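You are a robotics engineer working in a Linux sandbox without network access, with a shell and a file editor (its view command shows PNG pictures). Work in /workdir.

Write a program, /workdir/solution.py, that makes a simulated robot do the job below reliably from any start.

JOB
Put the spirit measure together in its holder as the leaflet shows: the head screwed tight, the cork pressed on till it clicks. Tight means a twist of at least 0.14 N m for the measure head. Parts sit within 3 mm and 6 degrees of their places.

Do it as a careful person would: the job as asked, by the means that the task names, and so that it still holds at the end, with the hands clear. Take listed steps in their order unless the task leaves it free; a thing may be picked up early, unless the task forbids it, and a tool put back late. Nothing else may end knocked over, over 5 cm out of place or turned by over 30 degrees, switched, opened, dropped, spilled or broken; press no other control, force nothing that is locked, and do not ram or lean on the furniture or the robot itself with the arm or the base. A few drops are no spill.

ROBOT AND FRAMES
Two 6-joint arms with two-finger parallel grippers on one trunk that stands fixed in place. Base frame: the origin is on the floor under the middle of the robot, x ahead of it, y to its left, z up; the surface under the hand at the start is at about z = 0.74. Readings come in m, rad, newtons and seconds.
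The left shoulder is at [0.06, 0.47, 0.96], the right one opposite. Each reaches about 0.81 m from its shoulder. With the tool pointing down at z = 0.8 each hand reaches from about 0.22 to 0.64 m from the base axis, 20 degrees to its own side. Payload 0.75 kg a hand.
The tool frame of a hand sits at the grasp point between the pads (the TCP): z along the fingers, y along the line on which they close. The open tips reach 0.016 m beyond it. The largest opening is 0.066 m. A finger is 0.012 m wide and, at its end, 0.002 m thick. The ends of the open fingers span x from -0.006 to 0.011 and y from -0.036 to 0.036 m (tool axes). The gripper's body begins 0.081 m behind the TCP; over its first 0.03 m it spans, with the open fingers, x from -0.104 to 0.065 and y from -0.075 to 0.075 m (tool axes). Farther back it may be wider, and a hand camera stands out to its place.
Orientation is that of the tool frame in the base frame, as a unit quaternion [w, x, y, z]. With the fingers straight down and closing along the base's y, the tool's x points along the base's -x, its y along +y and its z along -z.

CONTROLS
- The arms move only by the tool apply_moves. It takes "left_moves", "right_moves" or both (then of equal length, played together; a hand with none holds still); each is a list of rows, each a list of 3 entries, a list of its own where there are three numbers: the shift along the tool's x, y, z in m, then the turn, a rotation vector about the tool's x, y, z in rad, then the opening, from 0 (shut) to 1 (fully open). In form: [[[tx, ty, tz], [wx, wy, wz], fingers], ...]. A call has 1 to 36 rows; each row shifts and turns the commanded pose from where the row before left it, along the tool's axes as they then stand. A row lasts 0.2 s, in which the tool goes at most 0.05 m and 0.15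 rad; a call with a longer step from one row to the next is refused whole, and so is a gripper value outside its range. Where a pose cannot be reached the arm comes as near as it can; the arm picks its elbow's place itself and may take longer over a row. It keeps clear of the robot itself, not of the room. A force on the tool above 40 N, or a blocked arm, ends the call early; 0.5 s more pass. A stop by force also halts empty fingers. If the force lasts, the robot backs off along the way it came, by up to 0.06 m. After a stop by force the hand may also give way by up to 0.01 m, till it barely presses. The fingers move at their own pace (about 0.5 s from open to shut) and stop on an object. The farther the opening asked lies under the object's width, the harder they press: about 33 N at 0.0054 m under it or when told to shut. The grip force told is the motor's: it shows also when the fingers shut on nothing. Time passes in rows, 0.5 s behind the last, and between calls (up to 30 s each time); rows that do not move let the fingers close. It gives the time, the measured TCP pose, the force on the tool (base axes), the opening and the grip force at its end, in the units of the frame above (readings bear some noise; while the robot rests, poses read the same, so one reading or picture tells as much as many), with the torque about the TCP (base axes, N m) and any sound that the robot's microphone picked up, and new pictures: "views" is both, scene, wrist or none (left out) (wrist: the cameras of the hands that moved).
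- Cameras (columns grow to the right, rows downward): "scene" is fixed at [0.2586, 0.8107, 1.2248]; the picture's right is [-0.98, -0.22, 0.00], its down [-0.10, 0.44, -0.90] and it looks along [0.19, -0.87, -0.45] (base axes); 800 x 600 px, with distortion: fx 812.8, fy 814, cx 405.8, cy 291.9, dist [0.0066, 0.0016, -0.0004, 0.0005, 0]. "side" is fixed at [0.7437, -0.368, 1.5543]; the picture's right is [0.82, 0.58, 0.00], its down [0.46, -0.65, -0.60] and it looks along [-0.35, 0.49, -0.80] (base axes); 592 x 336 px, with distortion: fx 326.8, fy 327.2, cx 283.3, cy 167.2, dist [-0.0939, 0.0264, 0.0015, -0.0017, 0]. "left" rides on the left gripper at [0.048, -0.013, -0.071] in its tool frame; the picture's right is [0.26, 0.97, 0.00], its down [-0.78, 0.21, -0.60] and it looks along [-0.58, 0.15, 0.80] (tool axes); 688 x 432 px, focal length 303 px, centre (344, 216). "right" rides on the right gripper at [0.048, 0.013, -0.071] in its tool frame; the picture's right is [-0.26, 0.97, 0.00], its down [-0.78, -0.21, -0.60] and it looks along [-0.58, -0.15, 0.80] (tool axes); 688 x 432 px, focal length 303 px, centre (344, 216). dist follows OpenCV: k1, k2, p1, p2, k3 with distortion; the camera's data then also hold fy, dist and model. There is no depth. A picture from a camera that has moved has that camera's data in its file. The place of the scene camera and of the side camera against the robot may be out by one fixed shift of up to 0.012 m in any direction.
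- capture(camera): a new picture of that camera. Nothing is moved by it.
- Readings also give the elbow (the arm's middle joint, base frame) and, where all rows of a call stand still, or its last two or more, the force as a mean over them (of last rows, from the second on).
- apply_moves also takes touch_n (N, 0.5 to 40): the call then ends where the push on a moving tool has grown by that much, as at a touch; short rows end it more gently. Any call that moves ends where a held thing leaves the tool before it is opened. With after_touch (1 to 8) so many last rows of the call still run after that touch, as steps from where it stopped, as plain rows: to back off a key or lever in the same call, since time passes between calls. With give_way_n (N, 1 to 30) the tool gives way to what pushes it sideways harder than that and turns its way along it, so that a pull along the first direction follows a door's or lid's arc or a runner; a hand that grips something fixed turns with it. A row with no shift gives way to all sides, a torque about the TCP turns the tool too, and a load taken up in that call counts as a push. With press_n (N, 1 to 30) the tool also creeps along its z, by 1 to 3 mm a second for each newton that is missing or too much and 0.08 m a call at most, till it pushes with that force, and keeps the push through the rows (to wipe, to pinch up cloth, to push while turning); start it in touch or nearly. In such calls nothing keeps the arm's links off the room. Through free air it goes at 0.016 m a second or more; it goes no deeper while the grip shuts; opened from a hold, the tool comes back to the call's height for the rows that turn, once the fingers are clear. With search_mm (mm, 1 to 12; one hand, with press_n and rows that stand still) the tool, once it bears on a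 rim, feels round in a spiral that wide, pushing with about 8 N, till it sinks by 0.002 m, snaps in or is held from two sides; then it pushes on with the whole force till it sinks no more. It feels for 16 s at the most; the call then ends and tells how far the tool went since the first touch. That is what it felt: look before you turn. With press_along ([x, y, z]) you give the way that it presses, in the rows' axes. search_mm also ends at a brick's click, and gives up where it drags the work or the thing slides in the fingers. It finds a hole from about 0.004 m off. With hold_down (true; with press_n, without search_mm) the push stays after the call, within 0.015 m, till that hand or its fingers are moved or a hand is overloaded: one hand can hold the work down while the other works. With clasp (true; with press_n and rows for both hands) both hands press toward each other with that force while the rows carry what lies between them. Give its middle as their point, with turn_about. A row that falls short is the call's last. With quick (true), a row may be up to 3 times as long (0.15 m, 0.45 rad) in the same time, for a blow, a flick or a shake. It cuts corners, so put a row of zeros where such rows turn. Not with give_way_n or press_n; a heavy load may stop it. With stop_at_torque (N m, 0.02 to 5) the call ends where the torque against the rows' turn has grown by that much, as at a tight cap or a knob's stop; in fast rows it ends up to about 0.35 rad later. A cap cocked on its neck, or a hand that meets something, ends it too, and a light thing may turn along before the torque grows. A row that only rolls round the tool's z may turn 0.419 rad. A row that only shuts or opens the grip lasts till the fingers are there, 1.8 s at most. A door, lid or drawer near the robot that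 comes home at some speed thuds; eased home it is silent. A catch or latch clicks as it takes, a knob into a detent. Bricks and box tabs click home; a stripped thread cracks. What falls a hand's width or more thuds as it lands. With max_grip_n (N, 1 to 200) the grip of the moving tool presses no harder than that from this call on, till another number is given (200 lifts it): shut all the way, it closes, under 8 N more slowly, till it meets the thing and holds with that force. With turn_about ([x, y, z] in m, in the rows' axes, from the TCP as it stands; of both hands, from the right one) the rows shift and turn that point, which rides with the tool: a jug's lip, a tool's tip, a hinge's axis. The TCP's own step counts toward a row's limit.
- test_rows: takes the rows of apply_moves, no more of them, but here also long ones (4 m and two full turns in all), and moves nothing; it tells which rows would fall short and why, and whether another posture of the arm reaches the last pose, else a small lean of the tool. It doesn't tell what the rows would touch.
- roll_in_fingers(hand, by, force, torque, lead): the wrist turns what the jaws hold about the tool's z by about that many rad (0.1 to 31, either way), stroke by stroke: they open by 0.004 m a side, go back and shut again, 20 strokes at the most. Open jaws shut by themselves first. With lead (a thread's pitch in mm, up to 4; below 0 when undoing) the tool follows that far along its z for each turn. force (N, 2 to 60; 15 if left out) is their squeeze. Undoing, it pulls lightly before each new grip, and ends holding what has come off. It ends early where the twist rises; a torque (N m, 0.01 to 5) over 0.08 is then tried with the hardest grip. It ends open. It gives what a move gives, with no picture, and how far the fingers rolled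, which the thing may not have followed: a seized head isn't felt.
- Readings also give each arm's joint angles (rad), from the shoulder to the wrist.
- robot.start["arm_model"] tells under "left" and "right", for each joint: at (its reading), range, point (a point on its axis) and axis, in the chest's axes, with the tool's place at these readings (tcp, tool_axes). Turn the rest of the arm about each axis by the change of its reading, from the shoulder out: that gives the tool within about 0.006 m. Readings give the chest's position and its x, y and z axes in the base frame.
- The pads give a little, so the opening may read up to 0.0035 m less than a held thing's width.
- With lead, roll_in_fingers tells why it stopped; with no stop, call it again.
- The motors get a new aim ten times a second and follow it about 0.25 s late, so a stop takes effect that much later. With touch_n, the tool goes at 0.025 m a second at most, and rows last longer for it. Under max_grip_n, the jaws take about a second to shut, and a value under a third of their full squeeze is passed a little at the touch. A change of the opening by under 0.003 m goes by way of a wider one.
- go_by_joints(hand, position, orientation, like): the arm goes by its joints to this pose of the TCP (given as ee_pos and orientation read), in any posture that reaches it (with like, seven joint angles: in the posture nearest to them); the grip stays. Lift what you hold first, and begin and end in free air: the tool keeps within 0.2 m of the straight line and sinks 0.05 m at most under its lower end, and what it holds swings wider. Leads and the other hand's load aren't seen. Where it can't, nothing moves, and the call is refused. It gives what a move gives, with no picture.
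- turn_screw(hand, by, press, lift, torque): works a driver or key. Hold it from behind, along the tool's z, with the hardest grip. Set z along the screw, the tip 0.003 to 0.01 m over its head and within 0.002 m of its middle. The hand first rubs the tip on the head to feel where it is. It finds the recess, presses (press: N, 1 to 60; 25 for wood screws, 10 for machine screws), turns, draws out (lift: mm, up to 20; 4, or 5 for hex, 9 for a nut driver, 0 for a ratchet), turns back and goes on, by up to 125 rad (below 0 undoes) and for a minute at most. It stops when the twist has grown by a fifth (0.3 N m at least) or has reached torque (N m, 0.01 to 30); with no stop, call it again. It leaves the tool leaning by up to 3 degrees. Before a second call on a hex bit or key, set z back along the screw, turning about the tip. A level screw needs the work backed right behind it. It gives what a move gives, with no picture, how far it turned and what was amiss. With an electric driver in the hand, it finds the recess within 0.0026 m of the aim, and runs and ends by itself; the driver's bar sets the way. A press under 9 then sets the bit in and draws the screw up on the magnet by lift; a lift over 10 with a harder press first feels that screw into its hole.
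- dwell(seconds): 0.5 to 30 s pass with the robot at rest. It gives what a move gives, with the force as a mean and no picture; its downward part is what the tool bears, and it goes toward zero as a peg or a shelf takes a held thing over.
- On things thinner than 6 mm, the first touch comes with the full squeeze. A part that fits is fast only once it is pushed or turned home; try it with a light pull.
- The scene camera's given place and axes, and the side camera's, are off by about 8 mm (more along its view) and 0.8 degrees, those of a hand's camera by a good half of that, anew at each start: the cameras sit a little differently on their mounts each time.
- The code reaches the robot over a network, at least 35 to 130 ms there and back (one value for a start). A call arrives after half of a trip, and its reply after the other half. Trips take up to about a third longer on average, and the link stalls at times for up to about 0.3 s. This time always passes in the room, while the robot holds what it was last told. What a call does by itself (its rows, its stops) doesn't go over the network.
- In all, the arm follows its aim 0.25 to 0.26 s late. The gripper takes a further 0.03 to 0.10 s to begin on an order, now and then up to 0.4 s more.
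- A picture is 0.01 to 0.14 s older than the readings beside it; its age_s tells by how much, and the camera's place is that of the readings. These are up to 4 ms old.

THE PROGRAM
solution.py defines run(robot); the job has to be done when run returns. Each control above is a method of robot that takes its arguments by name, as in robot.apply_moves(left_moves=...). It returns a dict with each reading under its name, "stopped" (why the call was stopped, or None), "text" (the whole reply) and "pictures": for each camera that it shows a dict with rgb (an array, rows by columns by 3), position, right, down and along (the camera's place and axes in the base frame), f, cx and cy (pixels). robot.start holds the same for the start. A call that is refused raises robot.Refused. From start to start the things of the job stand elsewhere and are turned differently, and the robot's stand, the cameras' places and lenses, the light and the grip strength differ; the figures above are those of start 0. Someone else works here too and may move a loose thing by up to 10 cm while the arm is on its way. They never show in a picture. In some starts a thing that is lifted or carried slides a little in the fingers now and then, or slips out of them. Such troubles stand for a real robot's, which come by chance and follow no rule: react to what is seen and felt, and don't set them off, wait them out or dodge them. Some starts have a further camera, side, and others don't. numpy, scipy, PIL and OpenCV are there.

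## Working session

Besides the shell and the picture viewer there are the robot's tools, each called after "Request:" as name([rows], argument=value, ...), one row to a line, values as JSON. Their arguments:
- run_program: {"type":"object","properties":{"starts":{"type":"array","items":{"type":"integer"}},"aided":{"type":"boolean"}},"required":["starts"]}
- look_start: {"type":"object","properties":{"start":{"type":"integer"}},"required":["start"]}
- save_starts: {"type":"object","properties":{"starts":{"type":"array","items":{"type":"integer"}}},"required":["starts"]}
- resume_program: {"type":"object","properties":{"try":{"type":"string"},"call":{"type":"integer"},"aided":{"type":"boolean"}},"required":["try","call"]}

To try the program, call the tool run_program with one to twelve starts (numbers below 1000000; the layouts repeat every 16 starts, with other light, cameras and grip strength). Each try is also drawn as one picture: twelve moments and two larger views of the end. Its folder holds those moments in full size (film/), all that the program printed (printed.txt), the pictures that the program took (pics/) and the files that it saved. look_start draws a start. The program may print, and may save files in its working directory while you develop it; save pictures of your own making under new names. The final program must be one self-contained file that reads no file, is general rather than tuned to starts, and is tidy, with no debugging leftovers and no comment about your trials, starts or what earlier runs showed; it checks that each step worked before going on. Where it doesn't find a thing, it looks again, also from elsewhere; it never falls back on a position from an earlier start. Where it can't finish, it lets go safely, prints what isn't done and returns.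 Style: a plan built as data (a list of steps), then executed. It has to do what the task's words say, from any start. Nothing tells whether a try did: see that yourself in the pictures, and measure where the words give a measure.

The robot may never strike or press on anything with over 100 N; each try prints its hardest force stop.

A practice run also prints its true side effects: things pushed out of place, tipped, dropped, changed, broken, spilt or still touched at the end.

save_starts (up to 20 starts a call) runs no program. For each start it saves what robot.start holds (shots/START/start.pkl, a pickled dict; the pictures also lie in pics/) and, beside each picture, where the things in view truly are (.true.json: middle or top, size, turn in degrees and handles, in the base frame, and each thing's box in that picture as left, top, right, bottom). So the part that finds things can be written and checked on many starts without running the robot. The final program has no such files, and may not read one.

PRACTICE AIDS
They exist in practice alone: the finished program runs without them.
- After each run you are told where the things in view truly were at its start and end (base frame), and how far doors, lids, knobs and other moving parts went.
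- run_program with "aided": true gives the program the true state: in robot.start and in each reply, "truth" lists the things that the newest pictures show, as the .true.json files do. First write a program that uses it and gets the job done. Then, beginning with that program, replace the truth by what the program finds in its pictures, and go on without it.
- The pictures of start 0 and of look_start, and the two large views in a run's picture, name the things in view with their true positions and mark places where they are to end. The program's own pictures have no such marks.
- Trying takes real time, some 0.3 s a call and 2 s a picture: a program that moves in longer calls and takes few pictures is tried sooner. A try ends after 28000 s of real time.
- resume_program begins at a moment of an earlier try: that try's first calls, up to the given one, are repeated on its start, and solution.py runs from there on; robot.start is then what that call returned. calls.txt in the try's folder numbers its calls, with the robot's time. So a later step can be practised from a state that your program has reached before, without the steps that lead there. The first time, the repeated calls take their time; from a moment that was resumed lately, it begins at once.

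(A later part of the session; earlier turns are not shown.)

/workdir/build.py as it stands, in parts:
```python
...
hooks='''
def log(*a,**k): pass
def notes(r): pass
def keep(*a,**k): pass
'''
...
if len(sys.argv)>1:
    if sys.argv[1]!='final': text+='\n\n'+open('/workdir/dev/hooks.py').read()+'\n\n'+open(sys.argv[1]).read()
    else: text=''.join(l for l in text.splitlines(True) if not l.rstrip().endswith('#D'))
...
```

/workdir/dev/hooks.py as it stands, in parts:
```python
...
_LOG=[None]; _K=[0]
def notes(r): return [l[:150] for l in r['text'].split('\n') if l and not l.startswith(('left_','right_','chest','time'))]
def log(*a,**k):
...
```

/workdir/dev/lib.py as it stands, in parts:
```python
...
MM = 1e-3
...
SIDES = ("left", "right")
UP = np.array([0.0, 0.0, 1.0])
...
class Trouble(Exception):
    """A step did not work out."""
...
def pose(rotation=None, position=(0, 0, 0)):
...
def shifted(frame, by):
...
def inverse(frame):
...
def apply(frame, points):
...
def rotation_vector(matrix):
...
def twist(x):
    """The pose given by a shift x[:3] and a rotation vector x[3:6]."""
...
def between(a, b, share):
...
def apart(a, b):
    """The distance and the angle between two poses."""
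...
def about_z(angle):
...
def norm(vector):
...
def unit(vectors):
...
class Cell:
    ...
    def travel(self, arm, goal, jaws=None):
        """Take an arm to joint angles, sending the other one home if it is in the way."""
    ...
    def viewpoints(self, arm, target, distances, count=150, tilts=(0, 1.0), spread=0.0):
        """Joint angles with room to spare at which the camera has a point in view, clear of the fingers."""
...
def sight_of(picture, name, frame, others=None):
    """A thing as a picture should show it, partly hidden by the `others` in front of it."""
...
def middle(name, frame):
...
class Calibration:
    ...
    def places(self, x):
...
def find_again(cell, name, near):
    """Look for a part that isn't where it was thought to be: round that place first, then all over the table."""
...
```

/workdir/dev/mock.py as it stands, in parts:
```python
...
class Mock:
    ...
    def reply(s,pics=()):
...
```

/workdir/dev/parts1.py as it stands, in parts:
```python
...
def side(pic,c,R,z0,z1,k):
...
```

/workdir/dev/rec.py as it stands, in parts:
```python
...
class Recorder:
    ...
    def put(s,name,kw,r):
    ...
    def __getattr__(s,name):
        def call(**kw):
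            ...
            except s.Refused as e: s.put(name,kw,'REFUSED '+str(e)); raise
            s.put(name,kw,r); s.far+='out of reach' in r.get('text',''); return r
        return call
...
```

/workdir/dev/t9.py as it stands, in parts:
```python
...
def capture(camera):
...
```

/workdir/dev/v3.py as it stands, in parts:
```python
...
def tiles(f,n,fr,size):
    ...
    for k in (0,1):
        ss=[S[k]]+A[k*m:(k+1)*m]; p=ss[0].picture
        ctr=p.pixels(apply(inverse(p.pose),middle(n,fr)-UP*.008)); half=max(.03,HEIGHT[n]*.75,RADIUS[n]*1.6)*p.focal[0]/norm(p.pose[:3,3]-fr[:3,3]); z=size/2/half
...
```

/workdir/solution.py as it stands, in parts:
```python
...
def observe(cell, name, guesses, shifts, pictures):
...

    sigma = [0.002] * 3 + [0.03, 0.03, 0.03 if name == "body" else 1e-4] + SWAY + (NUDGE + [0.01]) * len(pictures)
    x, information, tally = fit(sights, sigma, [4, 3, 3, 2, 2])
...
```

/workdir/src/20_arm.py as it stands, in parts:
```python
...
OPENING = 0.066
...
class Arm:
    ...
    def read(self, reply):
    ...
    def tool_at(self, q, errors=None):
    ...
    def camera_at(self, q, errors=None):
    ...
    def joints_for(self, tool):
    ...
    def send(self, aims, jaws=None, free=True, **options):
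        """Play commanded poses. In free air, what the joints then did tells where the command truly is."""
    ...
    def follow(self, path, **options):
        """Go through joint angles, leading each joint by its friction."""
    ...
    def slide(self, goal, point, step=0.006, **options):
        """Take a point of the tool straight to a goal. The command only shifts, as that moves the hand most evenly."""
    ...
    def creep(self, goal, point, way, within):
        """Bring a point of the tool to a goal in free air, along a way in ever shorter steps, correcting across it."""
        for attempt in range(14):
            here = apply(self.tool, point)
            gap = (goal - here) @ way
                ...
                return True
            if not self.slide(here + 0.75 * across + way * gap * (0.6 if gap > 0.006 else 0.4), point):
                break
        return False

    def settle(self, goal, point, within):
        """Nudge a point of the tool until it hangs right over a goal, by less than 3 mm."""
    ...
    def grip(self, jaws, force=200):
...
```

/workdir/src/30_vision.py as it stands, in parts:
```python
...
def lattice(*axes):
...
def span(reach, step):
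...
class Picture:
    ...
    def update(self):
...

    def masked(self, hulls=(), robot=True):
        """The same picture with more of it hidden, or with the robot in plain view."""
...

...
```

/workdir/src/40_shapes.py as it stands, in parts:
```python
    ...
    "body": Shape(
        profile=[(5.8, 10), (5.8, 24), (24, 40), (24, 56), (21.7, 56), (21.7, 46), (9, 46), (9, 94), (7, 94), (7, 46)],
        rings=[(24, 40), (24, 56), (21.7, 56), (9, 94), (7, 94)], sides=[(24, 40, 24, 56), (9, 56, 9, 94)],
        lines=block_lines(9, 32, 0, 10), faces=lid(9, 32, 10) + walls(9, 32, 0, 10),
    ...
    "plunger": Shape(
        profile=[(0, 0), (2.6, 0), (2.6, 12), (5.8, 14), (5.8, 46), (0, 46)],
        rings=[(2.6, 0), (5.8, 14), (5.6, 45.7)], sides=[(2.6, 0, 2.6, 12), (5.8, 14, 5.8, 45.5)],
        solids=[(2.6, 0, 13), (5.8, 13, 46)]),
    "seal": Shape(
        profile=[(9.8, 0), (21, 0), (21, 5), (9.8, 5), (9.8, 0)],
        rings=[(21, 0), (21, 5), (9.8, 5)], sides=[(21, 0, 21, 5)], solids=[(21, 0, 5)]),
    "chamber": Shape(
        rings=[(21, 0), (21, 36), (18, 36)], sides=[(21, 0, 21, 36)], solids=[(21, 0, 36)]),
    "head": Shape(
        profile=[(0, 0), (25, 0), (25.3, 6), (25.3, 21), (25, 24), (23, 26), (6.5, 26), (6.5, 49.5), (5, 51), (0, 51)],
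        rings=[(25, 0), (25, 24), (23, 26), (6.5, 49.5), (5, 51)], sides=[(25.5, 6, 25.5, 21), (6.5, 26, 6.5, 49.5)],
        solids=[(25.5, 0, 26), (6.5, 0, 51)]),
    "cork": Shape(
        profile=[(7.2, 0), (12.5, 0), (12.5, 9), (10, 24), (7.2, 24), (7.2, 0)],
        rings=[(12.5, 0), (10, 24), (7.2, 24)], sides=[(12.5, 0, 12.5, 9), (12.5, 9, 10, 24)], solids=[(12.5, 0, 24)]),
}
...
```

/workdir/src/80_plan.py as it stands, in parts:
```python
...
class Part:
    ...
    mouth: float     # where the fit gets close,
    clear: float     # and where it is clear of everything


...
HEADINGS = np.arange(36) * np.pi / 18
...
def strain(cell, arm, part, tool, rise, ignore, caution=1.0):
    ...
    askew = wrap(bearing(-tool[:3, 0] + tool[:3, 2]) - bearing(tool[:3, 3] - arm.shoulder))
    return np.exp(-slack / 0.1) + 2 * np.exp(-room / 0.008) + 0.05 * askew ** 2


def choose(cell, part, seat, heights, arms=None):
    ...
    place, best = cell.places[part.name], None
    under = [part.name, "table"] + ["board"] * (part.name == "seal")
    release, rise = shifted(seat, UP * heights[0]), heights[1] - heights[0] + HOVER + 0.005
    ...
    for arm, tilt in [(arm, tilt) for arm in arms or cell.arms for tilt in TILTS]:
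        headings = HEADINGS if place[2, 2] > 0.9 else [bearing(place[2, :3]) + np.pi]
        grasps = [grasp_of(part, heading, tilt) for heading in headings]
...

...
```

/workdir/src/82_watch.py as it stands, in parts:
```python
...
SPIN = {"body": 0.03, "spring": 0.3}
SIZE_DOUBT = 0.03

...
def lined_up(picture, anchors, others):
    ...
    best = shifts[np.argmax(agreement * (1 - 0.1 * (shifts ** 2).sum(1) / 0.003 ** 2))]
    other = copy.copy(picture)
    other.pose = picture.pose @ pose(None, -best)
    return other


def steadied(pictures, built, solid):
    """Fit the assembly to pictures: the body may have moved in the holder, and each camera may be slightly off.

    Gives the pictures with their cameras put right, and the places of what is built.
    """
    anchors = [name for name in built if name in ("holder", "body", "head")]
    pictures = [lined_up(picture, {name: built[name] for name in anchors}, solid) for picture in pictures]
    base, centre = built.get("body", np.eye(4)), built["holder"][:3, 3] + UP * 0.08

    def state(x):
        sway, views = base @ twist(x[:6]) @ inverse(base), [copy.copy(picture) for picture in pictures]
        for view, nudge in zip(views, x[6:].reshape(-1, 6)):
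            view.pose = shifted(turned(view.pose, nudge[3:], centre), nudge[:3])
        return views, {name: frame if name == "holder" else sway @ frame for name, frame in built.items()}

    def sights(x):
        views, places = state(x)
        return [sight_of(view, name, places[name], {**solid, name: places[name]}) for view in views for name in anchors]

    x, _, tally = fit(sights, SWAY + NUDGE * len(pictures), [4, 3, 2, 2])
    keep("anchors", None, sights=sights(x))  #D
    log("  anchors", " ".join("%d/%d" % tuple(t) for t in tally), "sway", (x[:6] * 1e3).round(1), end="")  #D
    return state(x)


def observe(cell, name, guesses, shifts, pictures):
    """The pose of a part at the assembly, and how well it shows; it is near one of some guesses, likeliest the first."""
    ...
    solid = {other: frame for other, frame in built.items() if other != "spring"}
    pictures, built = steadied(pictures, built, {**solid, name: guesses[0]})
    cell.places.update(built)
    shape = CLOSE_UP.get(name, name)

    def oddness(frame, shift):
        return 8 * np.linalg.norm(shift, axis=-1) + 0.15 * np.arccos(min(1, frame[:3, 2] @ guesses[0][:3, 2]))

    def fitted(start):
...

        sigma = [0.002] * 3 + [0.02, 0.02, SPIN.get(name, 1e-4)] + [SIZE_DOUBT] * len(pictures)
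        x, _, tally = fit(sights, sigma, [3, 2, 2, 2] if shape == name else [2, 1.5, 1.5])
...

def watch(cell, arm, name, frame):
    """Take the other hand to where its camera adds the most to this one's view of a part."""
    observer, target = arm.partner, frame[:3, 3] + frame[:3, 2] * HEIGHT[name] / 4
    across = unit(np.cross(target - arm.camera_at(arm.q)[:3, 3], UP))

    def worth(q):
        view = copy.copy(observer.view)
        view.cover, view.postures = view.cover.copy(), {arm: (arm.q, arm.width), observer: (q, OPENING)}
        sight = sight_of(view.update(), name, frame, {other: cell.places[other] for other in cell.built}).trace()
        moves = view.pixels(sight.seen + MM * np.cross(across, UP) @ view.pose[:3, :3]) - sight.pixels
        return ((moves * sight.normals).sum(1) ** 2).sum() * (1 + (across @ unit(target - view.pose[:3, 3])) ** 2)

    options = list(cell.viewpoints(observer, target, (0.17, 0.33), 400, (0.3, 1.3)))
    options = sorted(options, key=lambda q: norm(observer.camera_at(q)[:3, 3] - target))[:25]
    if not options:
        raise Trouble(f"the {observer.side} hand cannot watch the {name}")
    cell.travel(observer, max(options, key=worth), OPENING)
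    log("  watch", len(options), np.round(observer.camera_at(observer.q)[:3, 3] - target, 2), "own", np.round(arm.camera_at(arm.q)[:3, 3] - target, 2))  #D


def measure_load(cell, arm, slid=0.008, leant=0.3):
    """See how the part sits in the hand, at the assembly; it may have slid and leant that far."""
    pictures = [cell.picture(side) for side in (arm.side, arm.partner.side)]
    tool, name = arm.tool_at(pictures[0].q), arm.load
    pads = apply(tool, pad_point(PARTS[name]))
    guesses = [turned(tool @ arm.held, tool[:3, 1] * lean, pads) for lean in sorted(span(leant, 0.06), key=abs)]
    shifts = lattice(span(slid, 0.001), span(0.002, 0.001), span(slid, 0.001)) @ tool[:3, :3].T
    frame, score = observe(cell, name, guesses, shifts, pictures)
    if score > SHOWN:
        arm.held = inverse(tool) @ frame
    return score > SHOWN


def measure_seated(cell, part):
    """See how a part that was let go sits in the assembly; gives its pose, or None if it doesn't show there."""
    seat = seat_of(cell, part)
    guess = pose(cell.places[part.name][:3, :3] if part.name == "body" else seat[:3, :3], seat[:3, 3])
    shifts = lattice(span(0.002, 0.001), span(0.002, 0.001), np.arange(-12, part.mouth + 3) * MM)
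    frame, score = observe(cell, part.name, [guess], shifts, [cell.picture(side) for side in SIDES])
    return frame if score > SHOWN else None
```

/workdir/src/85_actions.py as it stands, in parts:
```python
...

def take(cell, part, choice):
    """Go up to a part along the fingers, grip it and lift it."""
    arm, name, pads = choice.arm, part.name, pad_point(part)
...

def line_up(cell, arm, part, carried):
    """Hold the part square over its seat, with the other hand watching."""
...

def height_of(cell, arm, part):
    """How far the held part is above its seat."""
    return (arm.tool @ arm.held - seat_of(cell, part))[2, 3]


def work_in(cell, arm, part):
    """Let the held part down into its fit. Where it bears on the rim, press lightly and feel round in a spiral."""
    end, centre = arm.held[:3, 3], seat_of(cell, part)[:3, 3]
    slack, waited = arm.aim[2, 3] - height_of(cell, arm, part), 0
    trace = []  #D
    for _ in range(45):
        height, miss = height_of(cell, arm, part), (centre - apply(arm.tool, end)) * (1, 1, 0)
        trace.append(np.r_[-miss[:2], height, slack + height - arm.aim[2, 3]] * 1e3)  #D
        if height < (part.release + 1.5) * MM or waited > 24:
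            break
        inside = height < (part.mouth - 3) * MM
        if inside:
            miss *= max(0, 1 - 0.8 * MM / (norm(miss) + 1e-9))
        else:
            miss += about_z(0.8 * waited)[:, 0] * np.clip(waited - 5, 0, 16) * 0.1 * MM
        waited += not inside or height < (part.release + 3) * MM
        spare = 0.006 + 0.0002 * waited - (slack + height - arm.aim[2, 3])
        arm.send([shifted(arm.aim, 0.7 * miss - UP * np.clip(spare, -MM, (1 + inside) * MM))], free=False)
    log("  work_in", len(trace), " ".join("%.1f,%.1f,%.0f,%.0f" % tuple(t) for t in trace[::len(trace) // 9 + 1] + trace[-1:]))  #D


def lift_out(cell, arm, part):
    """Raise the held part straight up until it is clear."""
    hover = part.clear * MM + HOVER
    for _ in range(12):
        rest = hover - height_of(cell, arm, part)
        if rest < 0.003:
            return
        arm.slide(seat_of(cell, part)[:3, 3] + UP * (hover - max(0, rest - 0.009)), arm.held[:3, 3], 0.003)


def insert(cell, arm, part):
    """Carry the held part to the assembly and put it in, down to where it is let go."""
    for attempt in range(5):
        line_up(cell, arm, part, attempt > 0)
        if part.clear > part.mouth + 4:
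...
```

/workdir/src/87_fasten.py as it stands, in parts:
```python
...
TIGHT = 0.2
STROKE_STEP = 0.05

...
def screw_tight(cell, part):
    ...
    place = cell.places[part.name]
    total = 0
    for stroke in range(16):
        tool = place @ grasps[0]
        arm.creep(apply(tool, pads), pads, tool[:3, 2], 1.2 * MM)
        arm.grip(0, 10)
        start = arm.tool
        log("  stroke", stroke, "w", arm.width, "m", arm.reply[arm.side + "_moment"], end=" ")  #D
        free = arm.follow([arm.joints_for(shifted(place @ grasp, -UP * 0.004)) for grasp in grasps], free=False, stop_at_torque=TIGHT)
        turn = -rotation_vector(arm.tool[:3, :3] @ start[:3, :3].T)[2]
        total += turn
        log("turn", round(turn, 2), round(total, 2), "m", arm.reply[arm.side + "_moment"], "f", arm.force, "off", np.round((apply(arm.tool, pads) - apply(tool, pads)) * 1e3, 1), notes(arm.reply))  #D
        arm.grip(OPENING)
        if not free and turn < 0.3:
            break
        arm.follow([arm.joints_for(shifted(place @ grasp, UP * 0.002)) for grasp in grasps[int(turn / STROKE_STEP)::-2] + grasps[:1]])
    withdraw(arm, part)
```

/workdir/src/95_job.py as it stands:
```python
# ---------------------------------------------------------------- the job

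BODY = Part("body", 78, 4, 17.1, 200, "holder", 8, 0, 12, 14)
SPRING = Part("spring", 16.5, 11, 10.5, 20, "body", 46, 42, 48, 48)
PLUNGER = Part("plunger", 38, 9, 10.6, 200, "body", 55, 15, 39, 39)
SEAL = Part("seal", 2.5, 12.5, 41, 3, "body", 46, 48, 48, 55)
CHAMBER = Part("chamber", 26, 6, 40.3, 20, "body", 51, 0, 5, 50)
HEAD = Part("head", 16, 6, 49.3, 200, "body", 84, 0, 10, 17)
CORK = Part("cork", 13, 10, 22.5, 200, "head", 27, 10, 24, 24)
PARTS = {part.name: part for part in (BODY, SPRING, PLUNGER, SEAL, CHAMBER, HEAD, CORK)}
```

```bash
cd /workdir; python - <<'E'
p='src/40_shapes.py'; s=open(p).read()
def rep(a,b):
    global s
    assert a in s,a
    s=s.replace(a,b)
rep("profile=[(5.8, 10), (5.8, 24), (24, 40), (24, 56), (21.7, 56), (21.7, 46), (9, 46), (9, 94), (7, 94), (7, 46)],",
    "profile=[(5.8, 10), (5.8, 24), (24, 40), (24, 55), (22.5, 55), (21.7, 46), (9, 46), (9, 93.6), (7.6, 93.6), (7, 46)],")
rep("rings=[(24, 40), (24, 56), (21.7, 56), (9, 94), (7, 94)], sides=[(24, 40, 24, 56), (9, 56, 9, 94)],",
    "rings=[(24.1, 40.2), (24, 55), (22.5, 55.2), (9, 93.6), (7.6, 93.7)], sides=[(24.1, 40, 24.1, 55), (9, 56, 9, 93.6)],")
rep("rings=[(2.6, 0), (5.8, 14), (5.6, 45.7)], sides=[(2.6, 0, 2.6, 12), (5.8, 14, 5.8, 45.5)],","rings=[(2.5, 0.1), (5.8, 14), (5.1, 45.6)], sides=[(2.7, 0, 2.7, 12), (5.85, 14, 5.85, 45)],")
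rep("(5.8, 14), (5.8, 46), (0, 46)]","(5.8, 14), (5.8, 45), (5.1, 45.6), (0, 45.6)]")
rep("profile=[(9.8, 0), (21, 0), (21, 5), (9.8, 5), (9.8, 0)],","profile=[(9.7, 0.4), (20.5, 0.4), (20.6, 4.6), (9.7, 4.5), (9.7, 0.4)],")
rep("rings=[(21, 0), (21, 5), (9.8, 5)], sides=[(21, 0, 21, 5)],","rings=[(20.5, 0.4), (20.7, 4.8), (9.7, 4.5), (9.7, 0.4)], sides=[(20.6, 0.4, 20.6, 4.8)],")
rep("rings=[(21, 0), (21, 36), (18, 36)]","rings=[(21, 0.2), (21, 35.8), (17.8, 35.8)]")
rep("(25, 24), (23, 26), (6.5, 26), (6.5, 49.5), (5, 51), (0, 51)],","(25, 23.5), (23, 25.6), (6.6, 25.6), (6.6, 49.5), (5.2, 51), (0, 51)],")
rep("profile=[(0, 0), (25, 0),","profile=[(0, 0.7), (25, 0.7),")
rep("rings=[(25, 0), (25, 24), (23, 26), (6.5, 49.5), (5, 51)], sides=[(25.5, 6, 25.5, 21), (6.5, 26, 6.5, 49.5)],","rings=[(25, 0.7), (25, 23.5), (23.1, 25.6), (6.7, 49.5), (5.2, 51)], sides=[(25.4, 6, 25.4, 21), (6.7, 26, 6.7, 49.5)],")
rep("profile=[(7.2, 0), (12.5, 0), (12.5, 9), (10, 24), (7.2, 24), (7.2, 0)],","profile=[(6.9, 0), (12.3, 0), (12.3, 9), (9.8, 24), (6.9, 24), (6.9, 0)],")
rep("rings=[(12.5, 0), (10, 24), (7.2, 24)], sides=[(12.5, 0, 12.5, 9), (12.5, 9, 10, 24)],","rings=[(12.3, 0.1), (9.8, 24), (6.9, 24)], sides=[(12.3, 0, 12.3, 9), (12.3, 9, 9.8, 24)],")
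open(p,'w').write(s)

p='src/82_watch.py'; s=open(p).read()
rep("SIZE_DOUBT = 0.03","SIZE_DOUBT = 0.02")
a=s.index('def steadied('); b=s.index('def observe(')
s=s[:a]+'''def steadied(pictures, built, solid):
    """The pictures, with their cameras so placed that the assembly shows where it is known to be.

    Each camera may be slightly off, and the body may have moved in the holder, which counts as a move of them all.
    """
    anchors = {name: frame for name, frame in built.items() if name in ("holder", "body", "head")}
    pictures = [lined_up(picture, anchors, solid) for picture in pictures]
    foot = built.get("body", built["holder"])

    def views(x, swayed):
        sway = foot @ twist(x[:6] * swayed) @ inverse(foot)
        return [picture.moved(sway @ shifted(turned(picture.pose, nudge[3:], foot[:3, 3] + UP * 0.07), nudge[:3]))
                for picture, nudge in zip(pictures, x[6:].reshape(-1, 6))]

    def sights(x):
        return [sight_of(view, name, frame, solid) for name, frame in anchors.items() for view in views(x, name != "holder")]

    x, _, tally = fit(sights, SWAY + NUDGE * len(pictures), [4, 3, 2, 2])
    keep("anchors", None, sights=sights(x))  #D
    log("  anchors", " ".join("%d/%d" % tuple(t) for t in tally), end="")  #D
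    return views(x, True)


'''+s[b:]
rep('''    pictures, built = steadied(pictures, built, {**solid, name: guesses[0]})
    cell.places.update(built)
''','''    pictures = steadied(pictures, built, {**solid, name: guesses[0]})
''')
rep('''    other = copy.copy(picture)
    other.pose = picture.pose @ pose(None, -best)
    return other
''','''    return picture.moved(picture.pose @ pose(None, -best))
''')
a=s.index('def watch(')
s=s[:a]+'''def watch(cell, arm, name, frame):
    """Take the other hand to where its camera sees a part from the side, across this hand's line of sight."""
    observer, target = arm.partner, frame[:3, 3] + frame[:3, 2] * HEIGHT[name] / 4
    across = unit(np.cross(target - arm.camera_at(arm.q)[:3, 3], UP))

    def promise(q):
        ray = target - observer.camera_at(q)[:3, 3]
        return (across @ unit(ray * (1, 1, 0.5))) ** 4 / (ray @ ray)

    def worth(q):
        view = copy.copy(observer.view)
        view.cover, view.postures = view.cover.copy(), {arm: (arm.q, arm.width), observer: (q, OPENING)}
        view.update()
        built = {other: cell.places[other] for other in cell.built}
        sights = [sight_of(view, other, place, {**built, name: frame}).trace()
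                  for other, place in ((name, frame), (PARTS[name].base, built[PARTS[name].base]))]
        return promise(q) * np.prod([np.sqrt(np.abs(sight.normals[:, 0]).sum() + 1) for sight in sights])

    options = sorted(cell.viewpoints(observer, target, (0.16, 0.33), 600, (0.3, 1.3)), key=promise)[-25:]
    if not options:
        raise Trouble(f"the {observer.side} hand cannot watch the {name}")
    cell.travel(observer, max(options, key=worth), OPENING)
    log("  watch", len(options), np.round(observer.camera_at(observer.q)[:3, 3] - target, 2), "own", np.round(arm.camera_at(arm.q)[:3, 3] - target, 2))  #D


def phases(name, frames):
    """Guesses for a part's pose, with those added that a spring's unknown turn calls for."""
    return [frame @ pose(about_z(turn)) for frame in frames for turn in ((0, 2.1, 4.2) if name in CLOSE_UP else (0,))]


def measure_load(cell, arm, slid=0.008, leant=0.3, trust=1.0):
    """See how the part sits in the hand, at the assembly; it may have slid and leant that far.

    A small change, which may be noise, is taken over only as far as it is trusted.
    """
    pictures = [cell.picture(side) for side in (arm.side, arm.partner.side)]
    tool, name = arm.tool_at(pictures[0].q), arm.load
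    before, pads = tool @ arm.held, apply(tool, pad_point(PARTS[name]))
    guesses = [turned(before, tool[:3, 1] * lean, pads) for lean in sorted(span(leant, 0.06), key=abs)]
    shifts = lattice(span(slid, 0.001), span(0.002, 0.001), span(slid, 0.001)) @ tool[:3, :3].T
    frame, score = observe(cell, name, phases(name, guesses), shifts, pictures)
    audit(cell, name, frame, cell.robot.last)  #D
    if score > SHOWN:
        same = apart(before, frame)[0] < 0.0025 and before[:3, 2] @ frame[:3, 2] > np.cos(0.07)
        arm.held = inverse(tool) @ (between(before, frame, trust) if same else frame)
    return score > SHOWN


def measure_seated(cell, part):
    """See how a part that was let go sits in the assembly, or hangs on its rim; None if it doesn't show there."""
    seat, pictures = seat_of(cell, part), [cell.picture(side) for side in SIDES]
    square = pose(cell.places[part.name][:3, :3] if part.name == "body" else seat[:3, :3], seat[:3, 3])
    heights = np.arange(30 if part.name == "spring" else -10, part.mouth + 3) * MM
    results = [observe(cell, part.name, phases(part.name, [square]), lattice(span(0.002, 0.001), span(0.002, 0.001), heights), pictures)]
    if part.name in HANGING and results[0][1] < 0.45:
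        top = shifted(seat, UP * (part.mouth - 2) * MM)
        guesses = [turned(top, about_z(way)[:, 0] * lean) for lean in HANGING[part.name] for way in HEADINGS[::2]]
        results.append(observe(cell, part.name, [top] + guesses, lattice(*[span(0.006, 0.0012)] * 3), pictures))
    frame, score = max(results, key=lambda result: result[1])
    audit(cell, part.name, frame, cell.robot.last)  #D
    return frame if score > SHOWN else None
'''
rep('SIZE_DOUBT = 0.02\n','SIZE_DOUBT = 0.02\nHANGING = {"seal": (0.25, 0.5, 0.75, 1.0), "spring": (0.25,), "chamber": (0.12,), "body": (0.12,)}\n')
rep("0.15 * np.arccos(min(1, frame[:3, 2] @ guesses[0][:3, 2]))","0.15 * min(0.4, np.arccos(min(1, frame[:3, 2] @ guesses[0][:3, 2])))")
rep("return 8 * np.linalg.norm(shift, axis=-1) +","return 8 * np.minimum(np.linalg.norm(shift, axis=-1), 0.008) +")
rep("sigma = [0.002] * 3 + [0.02, 0.02,","sigma = [0.002] * 3 + [0.03, 0.03,")
open(p,'w').write(s)

p='src/30_vision.py'; s=open(p).read()
rep('''    def masked(self, hulls=(), robot=True):''','''    def moved(self, camera):
        """The same picture, taken to be from another pose of its camera."""
        other = copy.copy(self)
        other.pose = camera
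        return other

    def masked(self, hulls=(), robot=True):''')
open(p,'w').write(s)

p='src/20_arm.py'; s=open(p).read()
rep('''        for attempt in range(14):
            here = apply(self.tool, point)''','''        owed = 0.0
        for attempt in range(14):
            here = apply(self.tool, point)''')
rep('''            if not self.slide(here + 0.75 * across + way * gap * (0.6 if gap > 0.006 else 0.4), point):
                break
''','''            ahead = min(gap * (0.6 if gap > 0.006 else 0.4), 0.025)
            if owed > 0.014 or not self.slide(here + 0.75 * across + way * ahead, point):
                log("  creep blocked", round(gap * 1e3, 1))  #D
                break
            gone = (apply(self.tool, point) - here) @ way
            owed = 0.0 if gone > 0.4 * ahead else owed + ahead - gone
''')
open(p,'w').write(s)

p='src/85_actions.py'; s=open(p).read()
a=s.index('def line_up(')
s=s[:a]+'''def height_of(cell, arm, part):
    """How far the held part is above its seat."""
    return (arm.tool @ arm.held - seat_of(cell, part))[2, 3]


def lift_to(cell, arm, part, height):
    """Raise the held part straight up to a height over its seat."""
    for _ in range(12):
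        rest = height - height_of(cell, arm, part)
        if rest < 0.002:
            return
        arm.slide(apply(arm.tool, arm.held[:3, 3]) + UP * min(rest, 0.012), arm.held[:3, 3], 0.004)


def carry(cell, arm, part, stay):
    """Bring the held part to hang clear over its seat, and the other hand to watch it."""
    tool = shifted(square_tool(cell, arm, part, stay), UP * (part.clear * MM + HOVER))
    cell.travel(arm, arm.joints_for(tool))
    watch(cell, arm, part.name, tool @ arm.held)
    measure_load(cell, arm)


def line_up(cell, arm, part, height):
    """Hold the part square over its seat, at some height."""
    for k in range(6):
        tool = shifted(square_tool(cell, arm, part, 2.0), UP * height)
        distance, angle = apart(arm.tool, tool)
        askew = rotation_vector(tool[:3, :3] @ arm.tool[:3, :3].T)
        if distance < 0.005 and abs(askew[2]) < 0.01 and norm(askew[:2]) < 0.025:
            break
        if angle > 0.4:
            lift_to(cell, arm, part, part.clear * MM + HOVER)
            carry(cell, arm, part, 2.0)
        else:
            arm.follow([arm.joints_for(between(arm.tool, tool, share)) for share in (0.5, 1)])
            if angle > 0.06:
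                measure_load(cell, arm, 0.004, 0.12, 0.6)
    log("  line_up", k, askew.round(3), "tilt", round(np.arccos(-arm.tool[2, 2]), 2))  #D


def let_down(cell, arm, part, centre):
    """Lower the held part over a centre, until it is where it is let go or bears on something with a few newtons."""
    end = arm.held[:3, 3]
    arm.slide(apply(arm.tool, end) - UP * MM, end)
    slack, waited = arm.aim[2, 3] - height_of(cell, arm, part), 0
    trace = []  #D
    for _ in range(40):
        height, miss = height_of(cell, arm, part), (centre - apply(arm.tool, end)) * (1, 1, 0)
        spare = 0.008 - (slack + height - arm.aim[2, 3])
        trace.append(np.r_[-miss[:2], height, 0.008 - spare] * 1e3)  #D
        waited = waited + 1 if spare < MM else 0
        if height < (part.release + 1.5) * MM or waited > 4:
            break
        inside = height < (part.mouth - 3) * MM
        if inside:
            miss *= max(0, 1 - 0.8 * MM / (norm(miss) + 1e-9))
        elif waited:
            miss += about_z(1.6 * waited)[:, 0] * MM
        arm.send([shifted(arm.aim, 0.7 * miss - UP * np.clip(spare, 0, (1.2 + inside) * MM))], free=False)
    log("  down", len(trace), " ".join("%.1f,%.1f,%.0f,%.0f" % tuple(t) for t in trace[::len(trace) // 7 + 1] + trace[-1:]))  #D


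def insert(cell, arm, part):
    """Put the held part in, down to where it is let go. Where it meets the rim, lift it and try a little to the side."""
    seat, near = seat_of(cell, part)[:3, 3], (part.mouth + 8) * MM
    for attempt, offset in enumerate(TRIES):
        line_up(cell, arm, part, near if attempt else part.clear * MM + HOVER)
        sideways = arm.tool[:3, 1]
        centre = seat + np.array(offset) * MM @ np.array([np.cross(sideways, UP), sideways])
        if height_of(cell, arm, part) < near + 0.004 or arm.creep(centre + UP * near, arm.held[:3, 3], -UP, 1.2 * MM):
            measure_load(cell, arm, 0.004, 0.12, 0.6)
            arm.creep(centre + UP * (part.mouth + 3.5) * MM, arm.held[:3, 3], -UP, 0.7 * MM)
            if part.release >= part.mouth:
                for _ in range(2):
                    measure_load(cell, arm, 0.003, 0.06, 0.6)
                    arm.settle(centre + UP * part.mouth * MM, arm.held[:3, 3], 0.25 * MM)
                audit(cell, part.name, arm.tool @ arm.held, cell.robot.capture(camera=arm.side))  #D
                return
            let_down(cell, arm, part, centre)
            if height_of(cell, arm, part) < (part.mouth - 4) * MM:
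                measure_load(cell, arm, 0.006, 0.3, 0.3)
            log("  in", np.round((arm.tool @ arm.held - seat_of(cell, part))[:3, 3] * 1e3, 1), "axis", (arm.tool @ arm.held)[:2, 2].round(2), "t", arm.reply["time"])  #D
            if height_of(cell, arm, part) < (part.mouth - 3) * MM and lean_of(arm.tool @ arm.held) < 0.15:
                return
        lift_to(cell, arm, part, near)
        measure_load(cell, arm, trust=0.6)
    raise Trouble(f"the {part.name} does not go in")


def is_seated(cell, part, frame):
    off = (frame - seat_of(cell, part))[:3, 3]
    return norm(off[:2]) < 0.004 and off[2] < part.proud * MM and lean_of(frame) < 0.2


def fit_once(cell, part):
    """Take a part from where it is and put it in its place; gives whether it is seen to sit there."""
    choice = choose_fitting(cell, part)
    if choice is None:
        raise Trouble(f"the {part.name} cannot be reached")
    arm = choice.arm
    log("FIT", part.name, arm.side, round(choice.cost, 2), "tilt", round(np.arccos(-choice.grasp[2, 2]), 2), "t", arm.reply["time"])  #D
    take(cell, part, choice)
    carry(cell, arm, part, 0.0)
    insert(cell, arm, part)
    if part.name == "cork":
        press_home(cell, arm, part)
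    cell.places[part.name] = arm.tool @ arm.held
    withdraw(arm, part)
    frame = measure_seated(cell, part)
    log("SEATED", None if frame is None else (np.round((frame - seat_of(cell, part))[:3, 3] * 1e3, 1), round(lean_of(frame), 2)))  #D
    if frame is not None and not is_seated(cell, part, frame):
        cell.places[part.name] = frame
        return False
    cell.places[part.name] = frame if part.name in ("body", "head") and frame is not None else seat_of(cell, part)
    cell.built.append(part.name)
    return True


def fit_part(cell, part):
    for _ in range(4):
        try:
            if fit_once(cell, part):
                return
        except Lost as lost:
            log("LOST", lost.name)  #D
            find_again(cell, lost.name, lost.near)
    raise Trouble(f"the {part.name} does not stay in its place")
'''
rep('''
def take(cell, part, choice):''','''
TRIES = [(0, 0), (0, 0), (1, 0), (-1, 0), (0, 0.7), (0, -0.7), (2, 0), (-2, 0), (0.7, 0.7), (-0.7, -0.7), (0, 0)]


def take(cell, part, choice):''')
open(p,'w').write(s)

p='src/80_plan.py'; s=open(p).read()
rep('''    clear: float     # and where it is clear of everything
''','''    clear: float     # where it is clear of everything,
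    proud: float     # and how high it may be seen to stand when it is in
''')
rep('''under = [part.name, "table"] + ["board"] * (part.name == "seal")''','''on_assembly = norm((place - cell.places["holder"])[:2, 3]) < 0.04
    under = [part.name, "table"] + ["board"] * (part.name == "seal") + cell.built * on_assembly''')
rep("headings = HEADINGS if place[2, 2] > 0.9 else","headings = HEADINGS if place[2, 2] > 0.45 else")
rep("    return np.exp(-slack / 0.1) + 2 * np.exp(-room / 0.008) + 0.05 * askew ** 2","    return np.exp(-slack / 0.1) + 2 * np.exp(-room / 0.008) + 0.05 * askew ** 2 + 2 * tool[2, 1] ** 2")
open(p,'w').write(s)

open('src/95_job.py','w').write('''# ---------------------------------------------------------------- the job

BODY = Part("body", 78, 4, 17.1, 200, "holder", 8, 0, 11, 14, 4)
SPRING = Part("spring", 16.5, 11, 10.5, 20, "body", 46, 40, 48, 48, 20)
PLUNGER = Part("plunger", 38, 9, 10.6, 200, "body", 55, 14, 27, 39, 5)
SEAL = Part("seal", 2.5, 12.5, 40.5, 3, "body", 46, 48, 48, 55, 38)
CHAMBER = Part("chamber", 26, 6, 40.5, 20, "body", 50.5, -0.5, 5, 50, 3.5)
HEAD = Part("head", 15, 6, 49.8, 200, "body", 85, 0, 9, 16, 4.5)
CORK = Part("cork", 13, 10, 23, 200, "head", 26, 3, 25, 25, 3)
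PARTS = {part.name: part for part in (BODY, SPRING, PLUNGER, SEAL, CHAMBER, HEAD, CORK)}
''')

p='src/87_fasten.py'; s=open(p).read()
rep("STROKE_STEP = 0.05","STROKE_STEP = 0.09")
a=s.index('    total = 0\n')
s=s[:a]+'''    total = 0
    arm.grip(OPENING)
    for stroke in range(20):
        tool = place @ grasps[0]
        arm.creep(apply(tool, pads), pads, tool[:3, 2], 1.2 * MM)
        arm.send([arm.aim], jaws=0, free=False)
        start, t0 = arm.tool, arm.reply["time"]
        log("  stroke", stroke, "w", arm.width, "m", arm.reply[arm.side + "_moment"][2], end=" ")  #D
        free = arm.follow([arm.joints_for(shifted(place @ grasp, -UP * 0.003)) for grasp in grasps], free=False, stop_at_torque=TIGHT)
        turn = -rotation_vector(arm.tool[:3, :3] @ start[:3, :3].T)[2]
        total += turn
        log("turn %.2f %.2f dt %.1f" % (turn, total, arm.reply["time"] - t0), "w", arm.width, "m", arm.reply[arm.side + "_moment"][2], "f", arm.force, "off", np.round((apply(arm.tool, pads) - apply(tool, pads)) * 1e3, 1), notes(arm.reply))  #D
        slipped = arm.width < (part.width - 3) * MM
        arm.send([arm.aim], jaws=OPENING, free=False)
        audit(cell, part.name, place, cell.robot.capture(camera=arm.side))  #D
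        if slipped or (not free and turn < 0.3):
            break
        back = [grasps[min(round(turn / STROKE_STEP * share), len(grasps) - 1)] for share in np.linspace(1, 0, int(turn / 0.12) + 2)[1:]]
        arm.follow([arm.joints_for(place @ grasp) for grasp in back])
    withdraw(arm, part)
    watch(cell, arm, part.name, place)
    frame = measure_seated(cell, part)
    log("SCREWED", None if frame is None else np.round((frame - seat_of(cell, part))[:3, 3] * 1e3, 1))  #D
    if frame is None:
        raise Trouble(f"the {part.name} is not to be seen on the body")
    cell.places[part.name] = frame
'''
open(p,'w').write(s)

p='dev/hooks.py'; s=open(p).read()
rep("if l and not l.startswith(('left_','right_','chest','time'))]","if l and not l.startswith(('left_','right_','chest','time','truth')) and 'joints allow' not in l]")
s+='''
def audit(cell,name,frame,r):
    T={t['name'].split()[-1]:t for t in r.get('truth') or [] if isinstance(t,dict)} if not isinstance(r.get('truth'),dict) else {t['name'].split()[-1]:t for t in r['truth']['things']}
    if name in T:
        t=T[name]; e=(middle(name,frame)-t['centre'])*1e3; b=(middle('body',cell.places['body'])-T['body']['centre'])*1e3 if 'body' in T and 'body' in cell.built else 0*e
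        log('   TRUE',name,t['centre'],t['yaw'],t['tilt'],'err',e.round(1),'body err',b.round(1),T.get('body',{}).get('tilt'))
'''
open(p,'w').write(s)
p='dev/rec.py'; s=open(p).read()
rep("s.put(name,kw,r); s.far","s.last=r; s.put(name,kw,r); s.far")
open(p,'w').write(s)
p='build.py'; s=open(p).read()
rep("def notes(r): pass","def notes(r): pass\ndef audit(*a): pass")
open(p,'w').write(s)
p='dev/v3.py'; s=open(p).read()
rep("ss=[S[k]]+A[k*m:(k+1)*m]","ss=[S[k]]+A[k::2]")
open(p,'w').write(s)
E
python build.py; cd dev; for n in seal head chamber cork; do echo $n; python v4.py $n 3 245 '02[01]_*' '013_*'| head -7; done 2>&1 | cut -c1-150; python v3.py 370 21:26:4,7,10,13 | cut -c1-200
```

```text
1770 lines
seal
020_start0 -4.3,0.8,-1.4 p-0.09 r0.01 s0.70 | -2.5,0.2,0.4 p-0.09 r0.01 s0.59 | -3.6,0.6,-0.9 p-0.08 r0.01 s0.75  [ 0.8 -0.1] 0.4s
020_start10 0.4,0.2,1.2 p-0.00 r0.01 s0.81 | 1.7,-0.0,1.2 p-0.00 r0.01 s0.70 | 3.1,-0.2,5.0 p-0.38 r0.04 s0.50  [-0.5  0.5] 0.4s
020_start2 -0.8,-0.1,3.4 p-0.01 r-0.01 s0.68 | -0.9,-0.3,3.7 p-0.01 r-0.01 s0.65 | -1.9,0.3,8.0 p-0.32 r-0.01 s0.34  [-0.  -0.4] 0.4s
020_start5 0.2,-0.7,3.2 p-0.01 r-0.09 s0.57 | -1.2,0.0,4.0 p-0.01 r-0.09 s0.57 | 0.7,0.5,-0.9 p-0.01 r-0.00 s0.14  [ 0.7 -0. ] 0.4s
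021_start21 0.2,0.0,4.0 p-0.02 r0.01 s0.56 | 0.6,-0.1,3.7 p-0.02 r0.01 s0.61 | -0.2,-0.2,4.1 p-0.01 r0.01 s0.57  [1.1 0.5] 0.4s
021_start23 -1.7,-0.2,2.2 p-0.02 r-0.01 s0.70 | -1.9,-0.4,2.3 p-0.02 r-0.02 s0.68 | -2.5,-0.2,1.7 p-0.02 r-0.01 s0.67  [ 1.2 -0. ] 0.4s
head
021_start23 -1.7,0.2,0.9 p0.00 r-0.00 s0.64 | -1.7,0.1,1.0 p0.00 r0.00 s0.68 | -1.4,0.2,1.5 p-0.00 r-0.00 s0.64  [0.8 0.3] 0.5s
013_start7 -3.7,0.2,-0.1 p0.01 r-0.00 s0.55 | -4.2,0.5,0.1 p0.02 r-0.00 s0.55 | -4.1,0.3,-0.3 p0.01 r-0.00 s0.60  [-1.7  0.3] 0.5s
chamber
021_start21 -1.0,0.7,-0.6 p-0.01 r0.00 s0.57 | -0.3,0.1,-1.8 p-0.01 r0.00 s0.55 | 0.0,-2.2,-3.9 p0.02 r0.01 s0.11  [0.  0.2] 0.6s
021_start23 -0.2,-0.1,1.5 p0.00 r0.01 s0.64 | -0.8,-0.2,1.6 p0.00 r0.01 s0.60 | -3.9,0.5,2.5 p0.14 r-0.02 s0.65  [-0.  -0.5] 0.5s
013_start7 -0.5,1.5,0.4 p-0.01 r0.01 s0.60 | -0.6,1.0,0.7 p-0.01 r0.01 s0.59 | -0.4,1.2,0.8 p-0.01 r0.01 s0.56  [-0.  -1.8] 0.5s
cork
021_start23 -4.5,3.0,-6.5 p0.02 r-0.06 s0.29 | -1.3,1.5,-0.0 p-0.01 r0.01 s0.09 | 0.0,0.0,0.0 p0.00 r0.00 s0.00  [0. 0.] 0.2s
26 004  anchors 0/0 121/219 | body 58/267 123/240 moved [ 2.5  2.7 -1.4] axis [0.01 0.01] size [-0.5  0.8]
26 007  anchors 0/0 120/211 | body 47/258 123/218 moved [1.6 1.5 0.8] axis [-0.06 -0.05] size [-0.2 -0.7]
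26 010  anchors 0/0 142/227 | body 50/257 98/220 moved [1.3 0.4 0.8] axis [-0.02 -0.  ] size [-0.3 -0.1]
26 013  anchors 0/0 155/227 | body 45/256 112/248 moved [2.6 1.4 0.9] axis [-0.04 -0.  ] size [0.5 0.9]
```

View /workdir/pics/a.png

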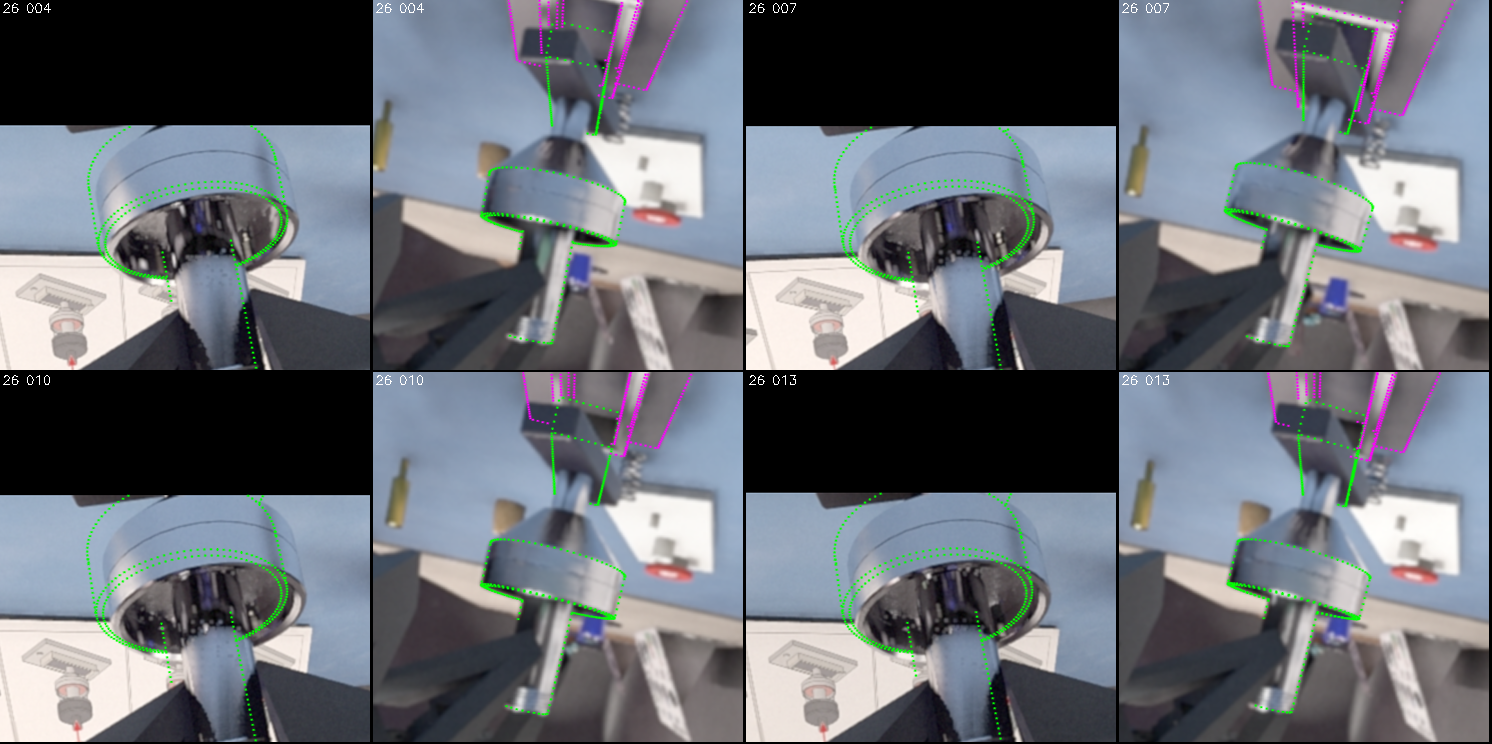

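```bash
cd /workdir; ls; ls src dev; wc -l src/*; cat build.py
```

```text
build.py
dev
pics
runs
shots
solution.py
src
start0
dev:
__pycache__
arm0.py
ba.py
ba1.pkl
ba2.py
base.py
cal.py
cal0.pkl
dv.py
exp1.py
fing1.py
fing2.py
fric.py
grip1.py
h1.py
h2.py
h3.py
hold1.pkl
hold1.py
hold2.pkl
hold2.py
hooks.py
ident.py
j1.py
j2.py
j3.py
j4.py
j5.py
j6.py
j7.py
k1.py
k2.py
k3.py
k4.py
k5.py
kf.py
kin.py
kinfit.pkl
kinfit.py
kinfit2.py
kk.py
lg.sh
lib.py
mock.py
mont.py
mount0.pkl
obs1.pkl
parts1.py
parts2.py
plat.py
plot.py
pos0.pkl
r1.py
rec.py
rect.py
regauge.py
snap.py
snaps.py
t1.py
t2.py
t3.py
t4.py
t5.py
t6.py
t7.py
t8.py
t9.py
tail1.py
tail2.py
tail3.py
tail4.py
tail5.py
v1.py
v2.py
v3.py
v4.py
v5.py
vis0.py
vote.py

src:
00_head.py
10_geometry.py
20_arm.py
30_vision.py
40_shapes.py
50_cell.py
60_find.py
70_calibrate.py
75_survey.py
80_plan.py
82_watch.py
85_actions.py
87_fasten.py
95_job.py
   32 src/00_head.py
   83 src/10_geometry.py
  192 src/20_arm.py
  255 src/30_vision.py
  122 src/40_shapes.py
  136 src/50_cell.py
  143 src/60_find.py
  152 src/70_calibrate.py
   89 src/75_survey.py
  100 src/80_plan.py
  175 src/82_watch.py
  177 src/85_actions.py
   77 src/87_fasten.py
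   10 src/95_job.py
 1743 total
import glob,sys,re
parts=[open(f).read().strip('\n') for f in sorted(glob.glob('/workdir/src/*.py'))]
text='\n\n\n'.join(parts)+'\n'
hooks='''

def log(*a,**k): pass
def notes(r): pass
def audit(*a): pass
def keep(*a,**k): pass
'''
open('/workdir/dev/lib.py','w').write(text+hooks)
if len(sys.argv)>1:
    if sys.argv[1]!='final': text+='\n\n'+open('/workdir/dev/hooks.py').read()+'\n\n'+open(sys.argv[1]).read()
    else: text=''.join(l for l in text.splitlines(True) if not l.rstrip().endswith('#D'))
    open('/workdir/solution.py','w').write(text)
print(len(text.split('\n')),'lines')
```

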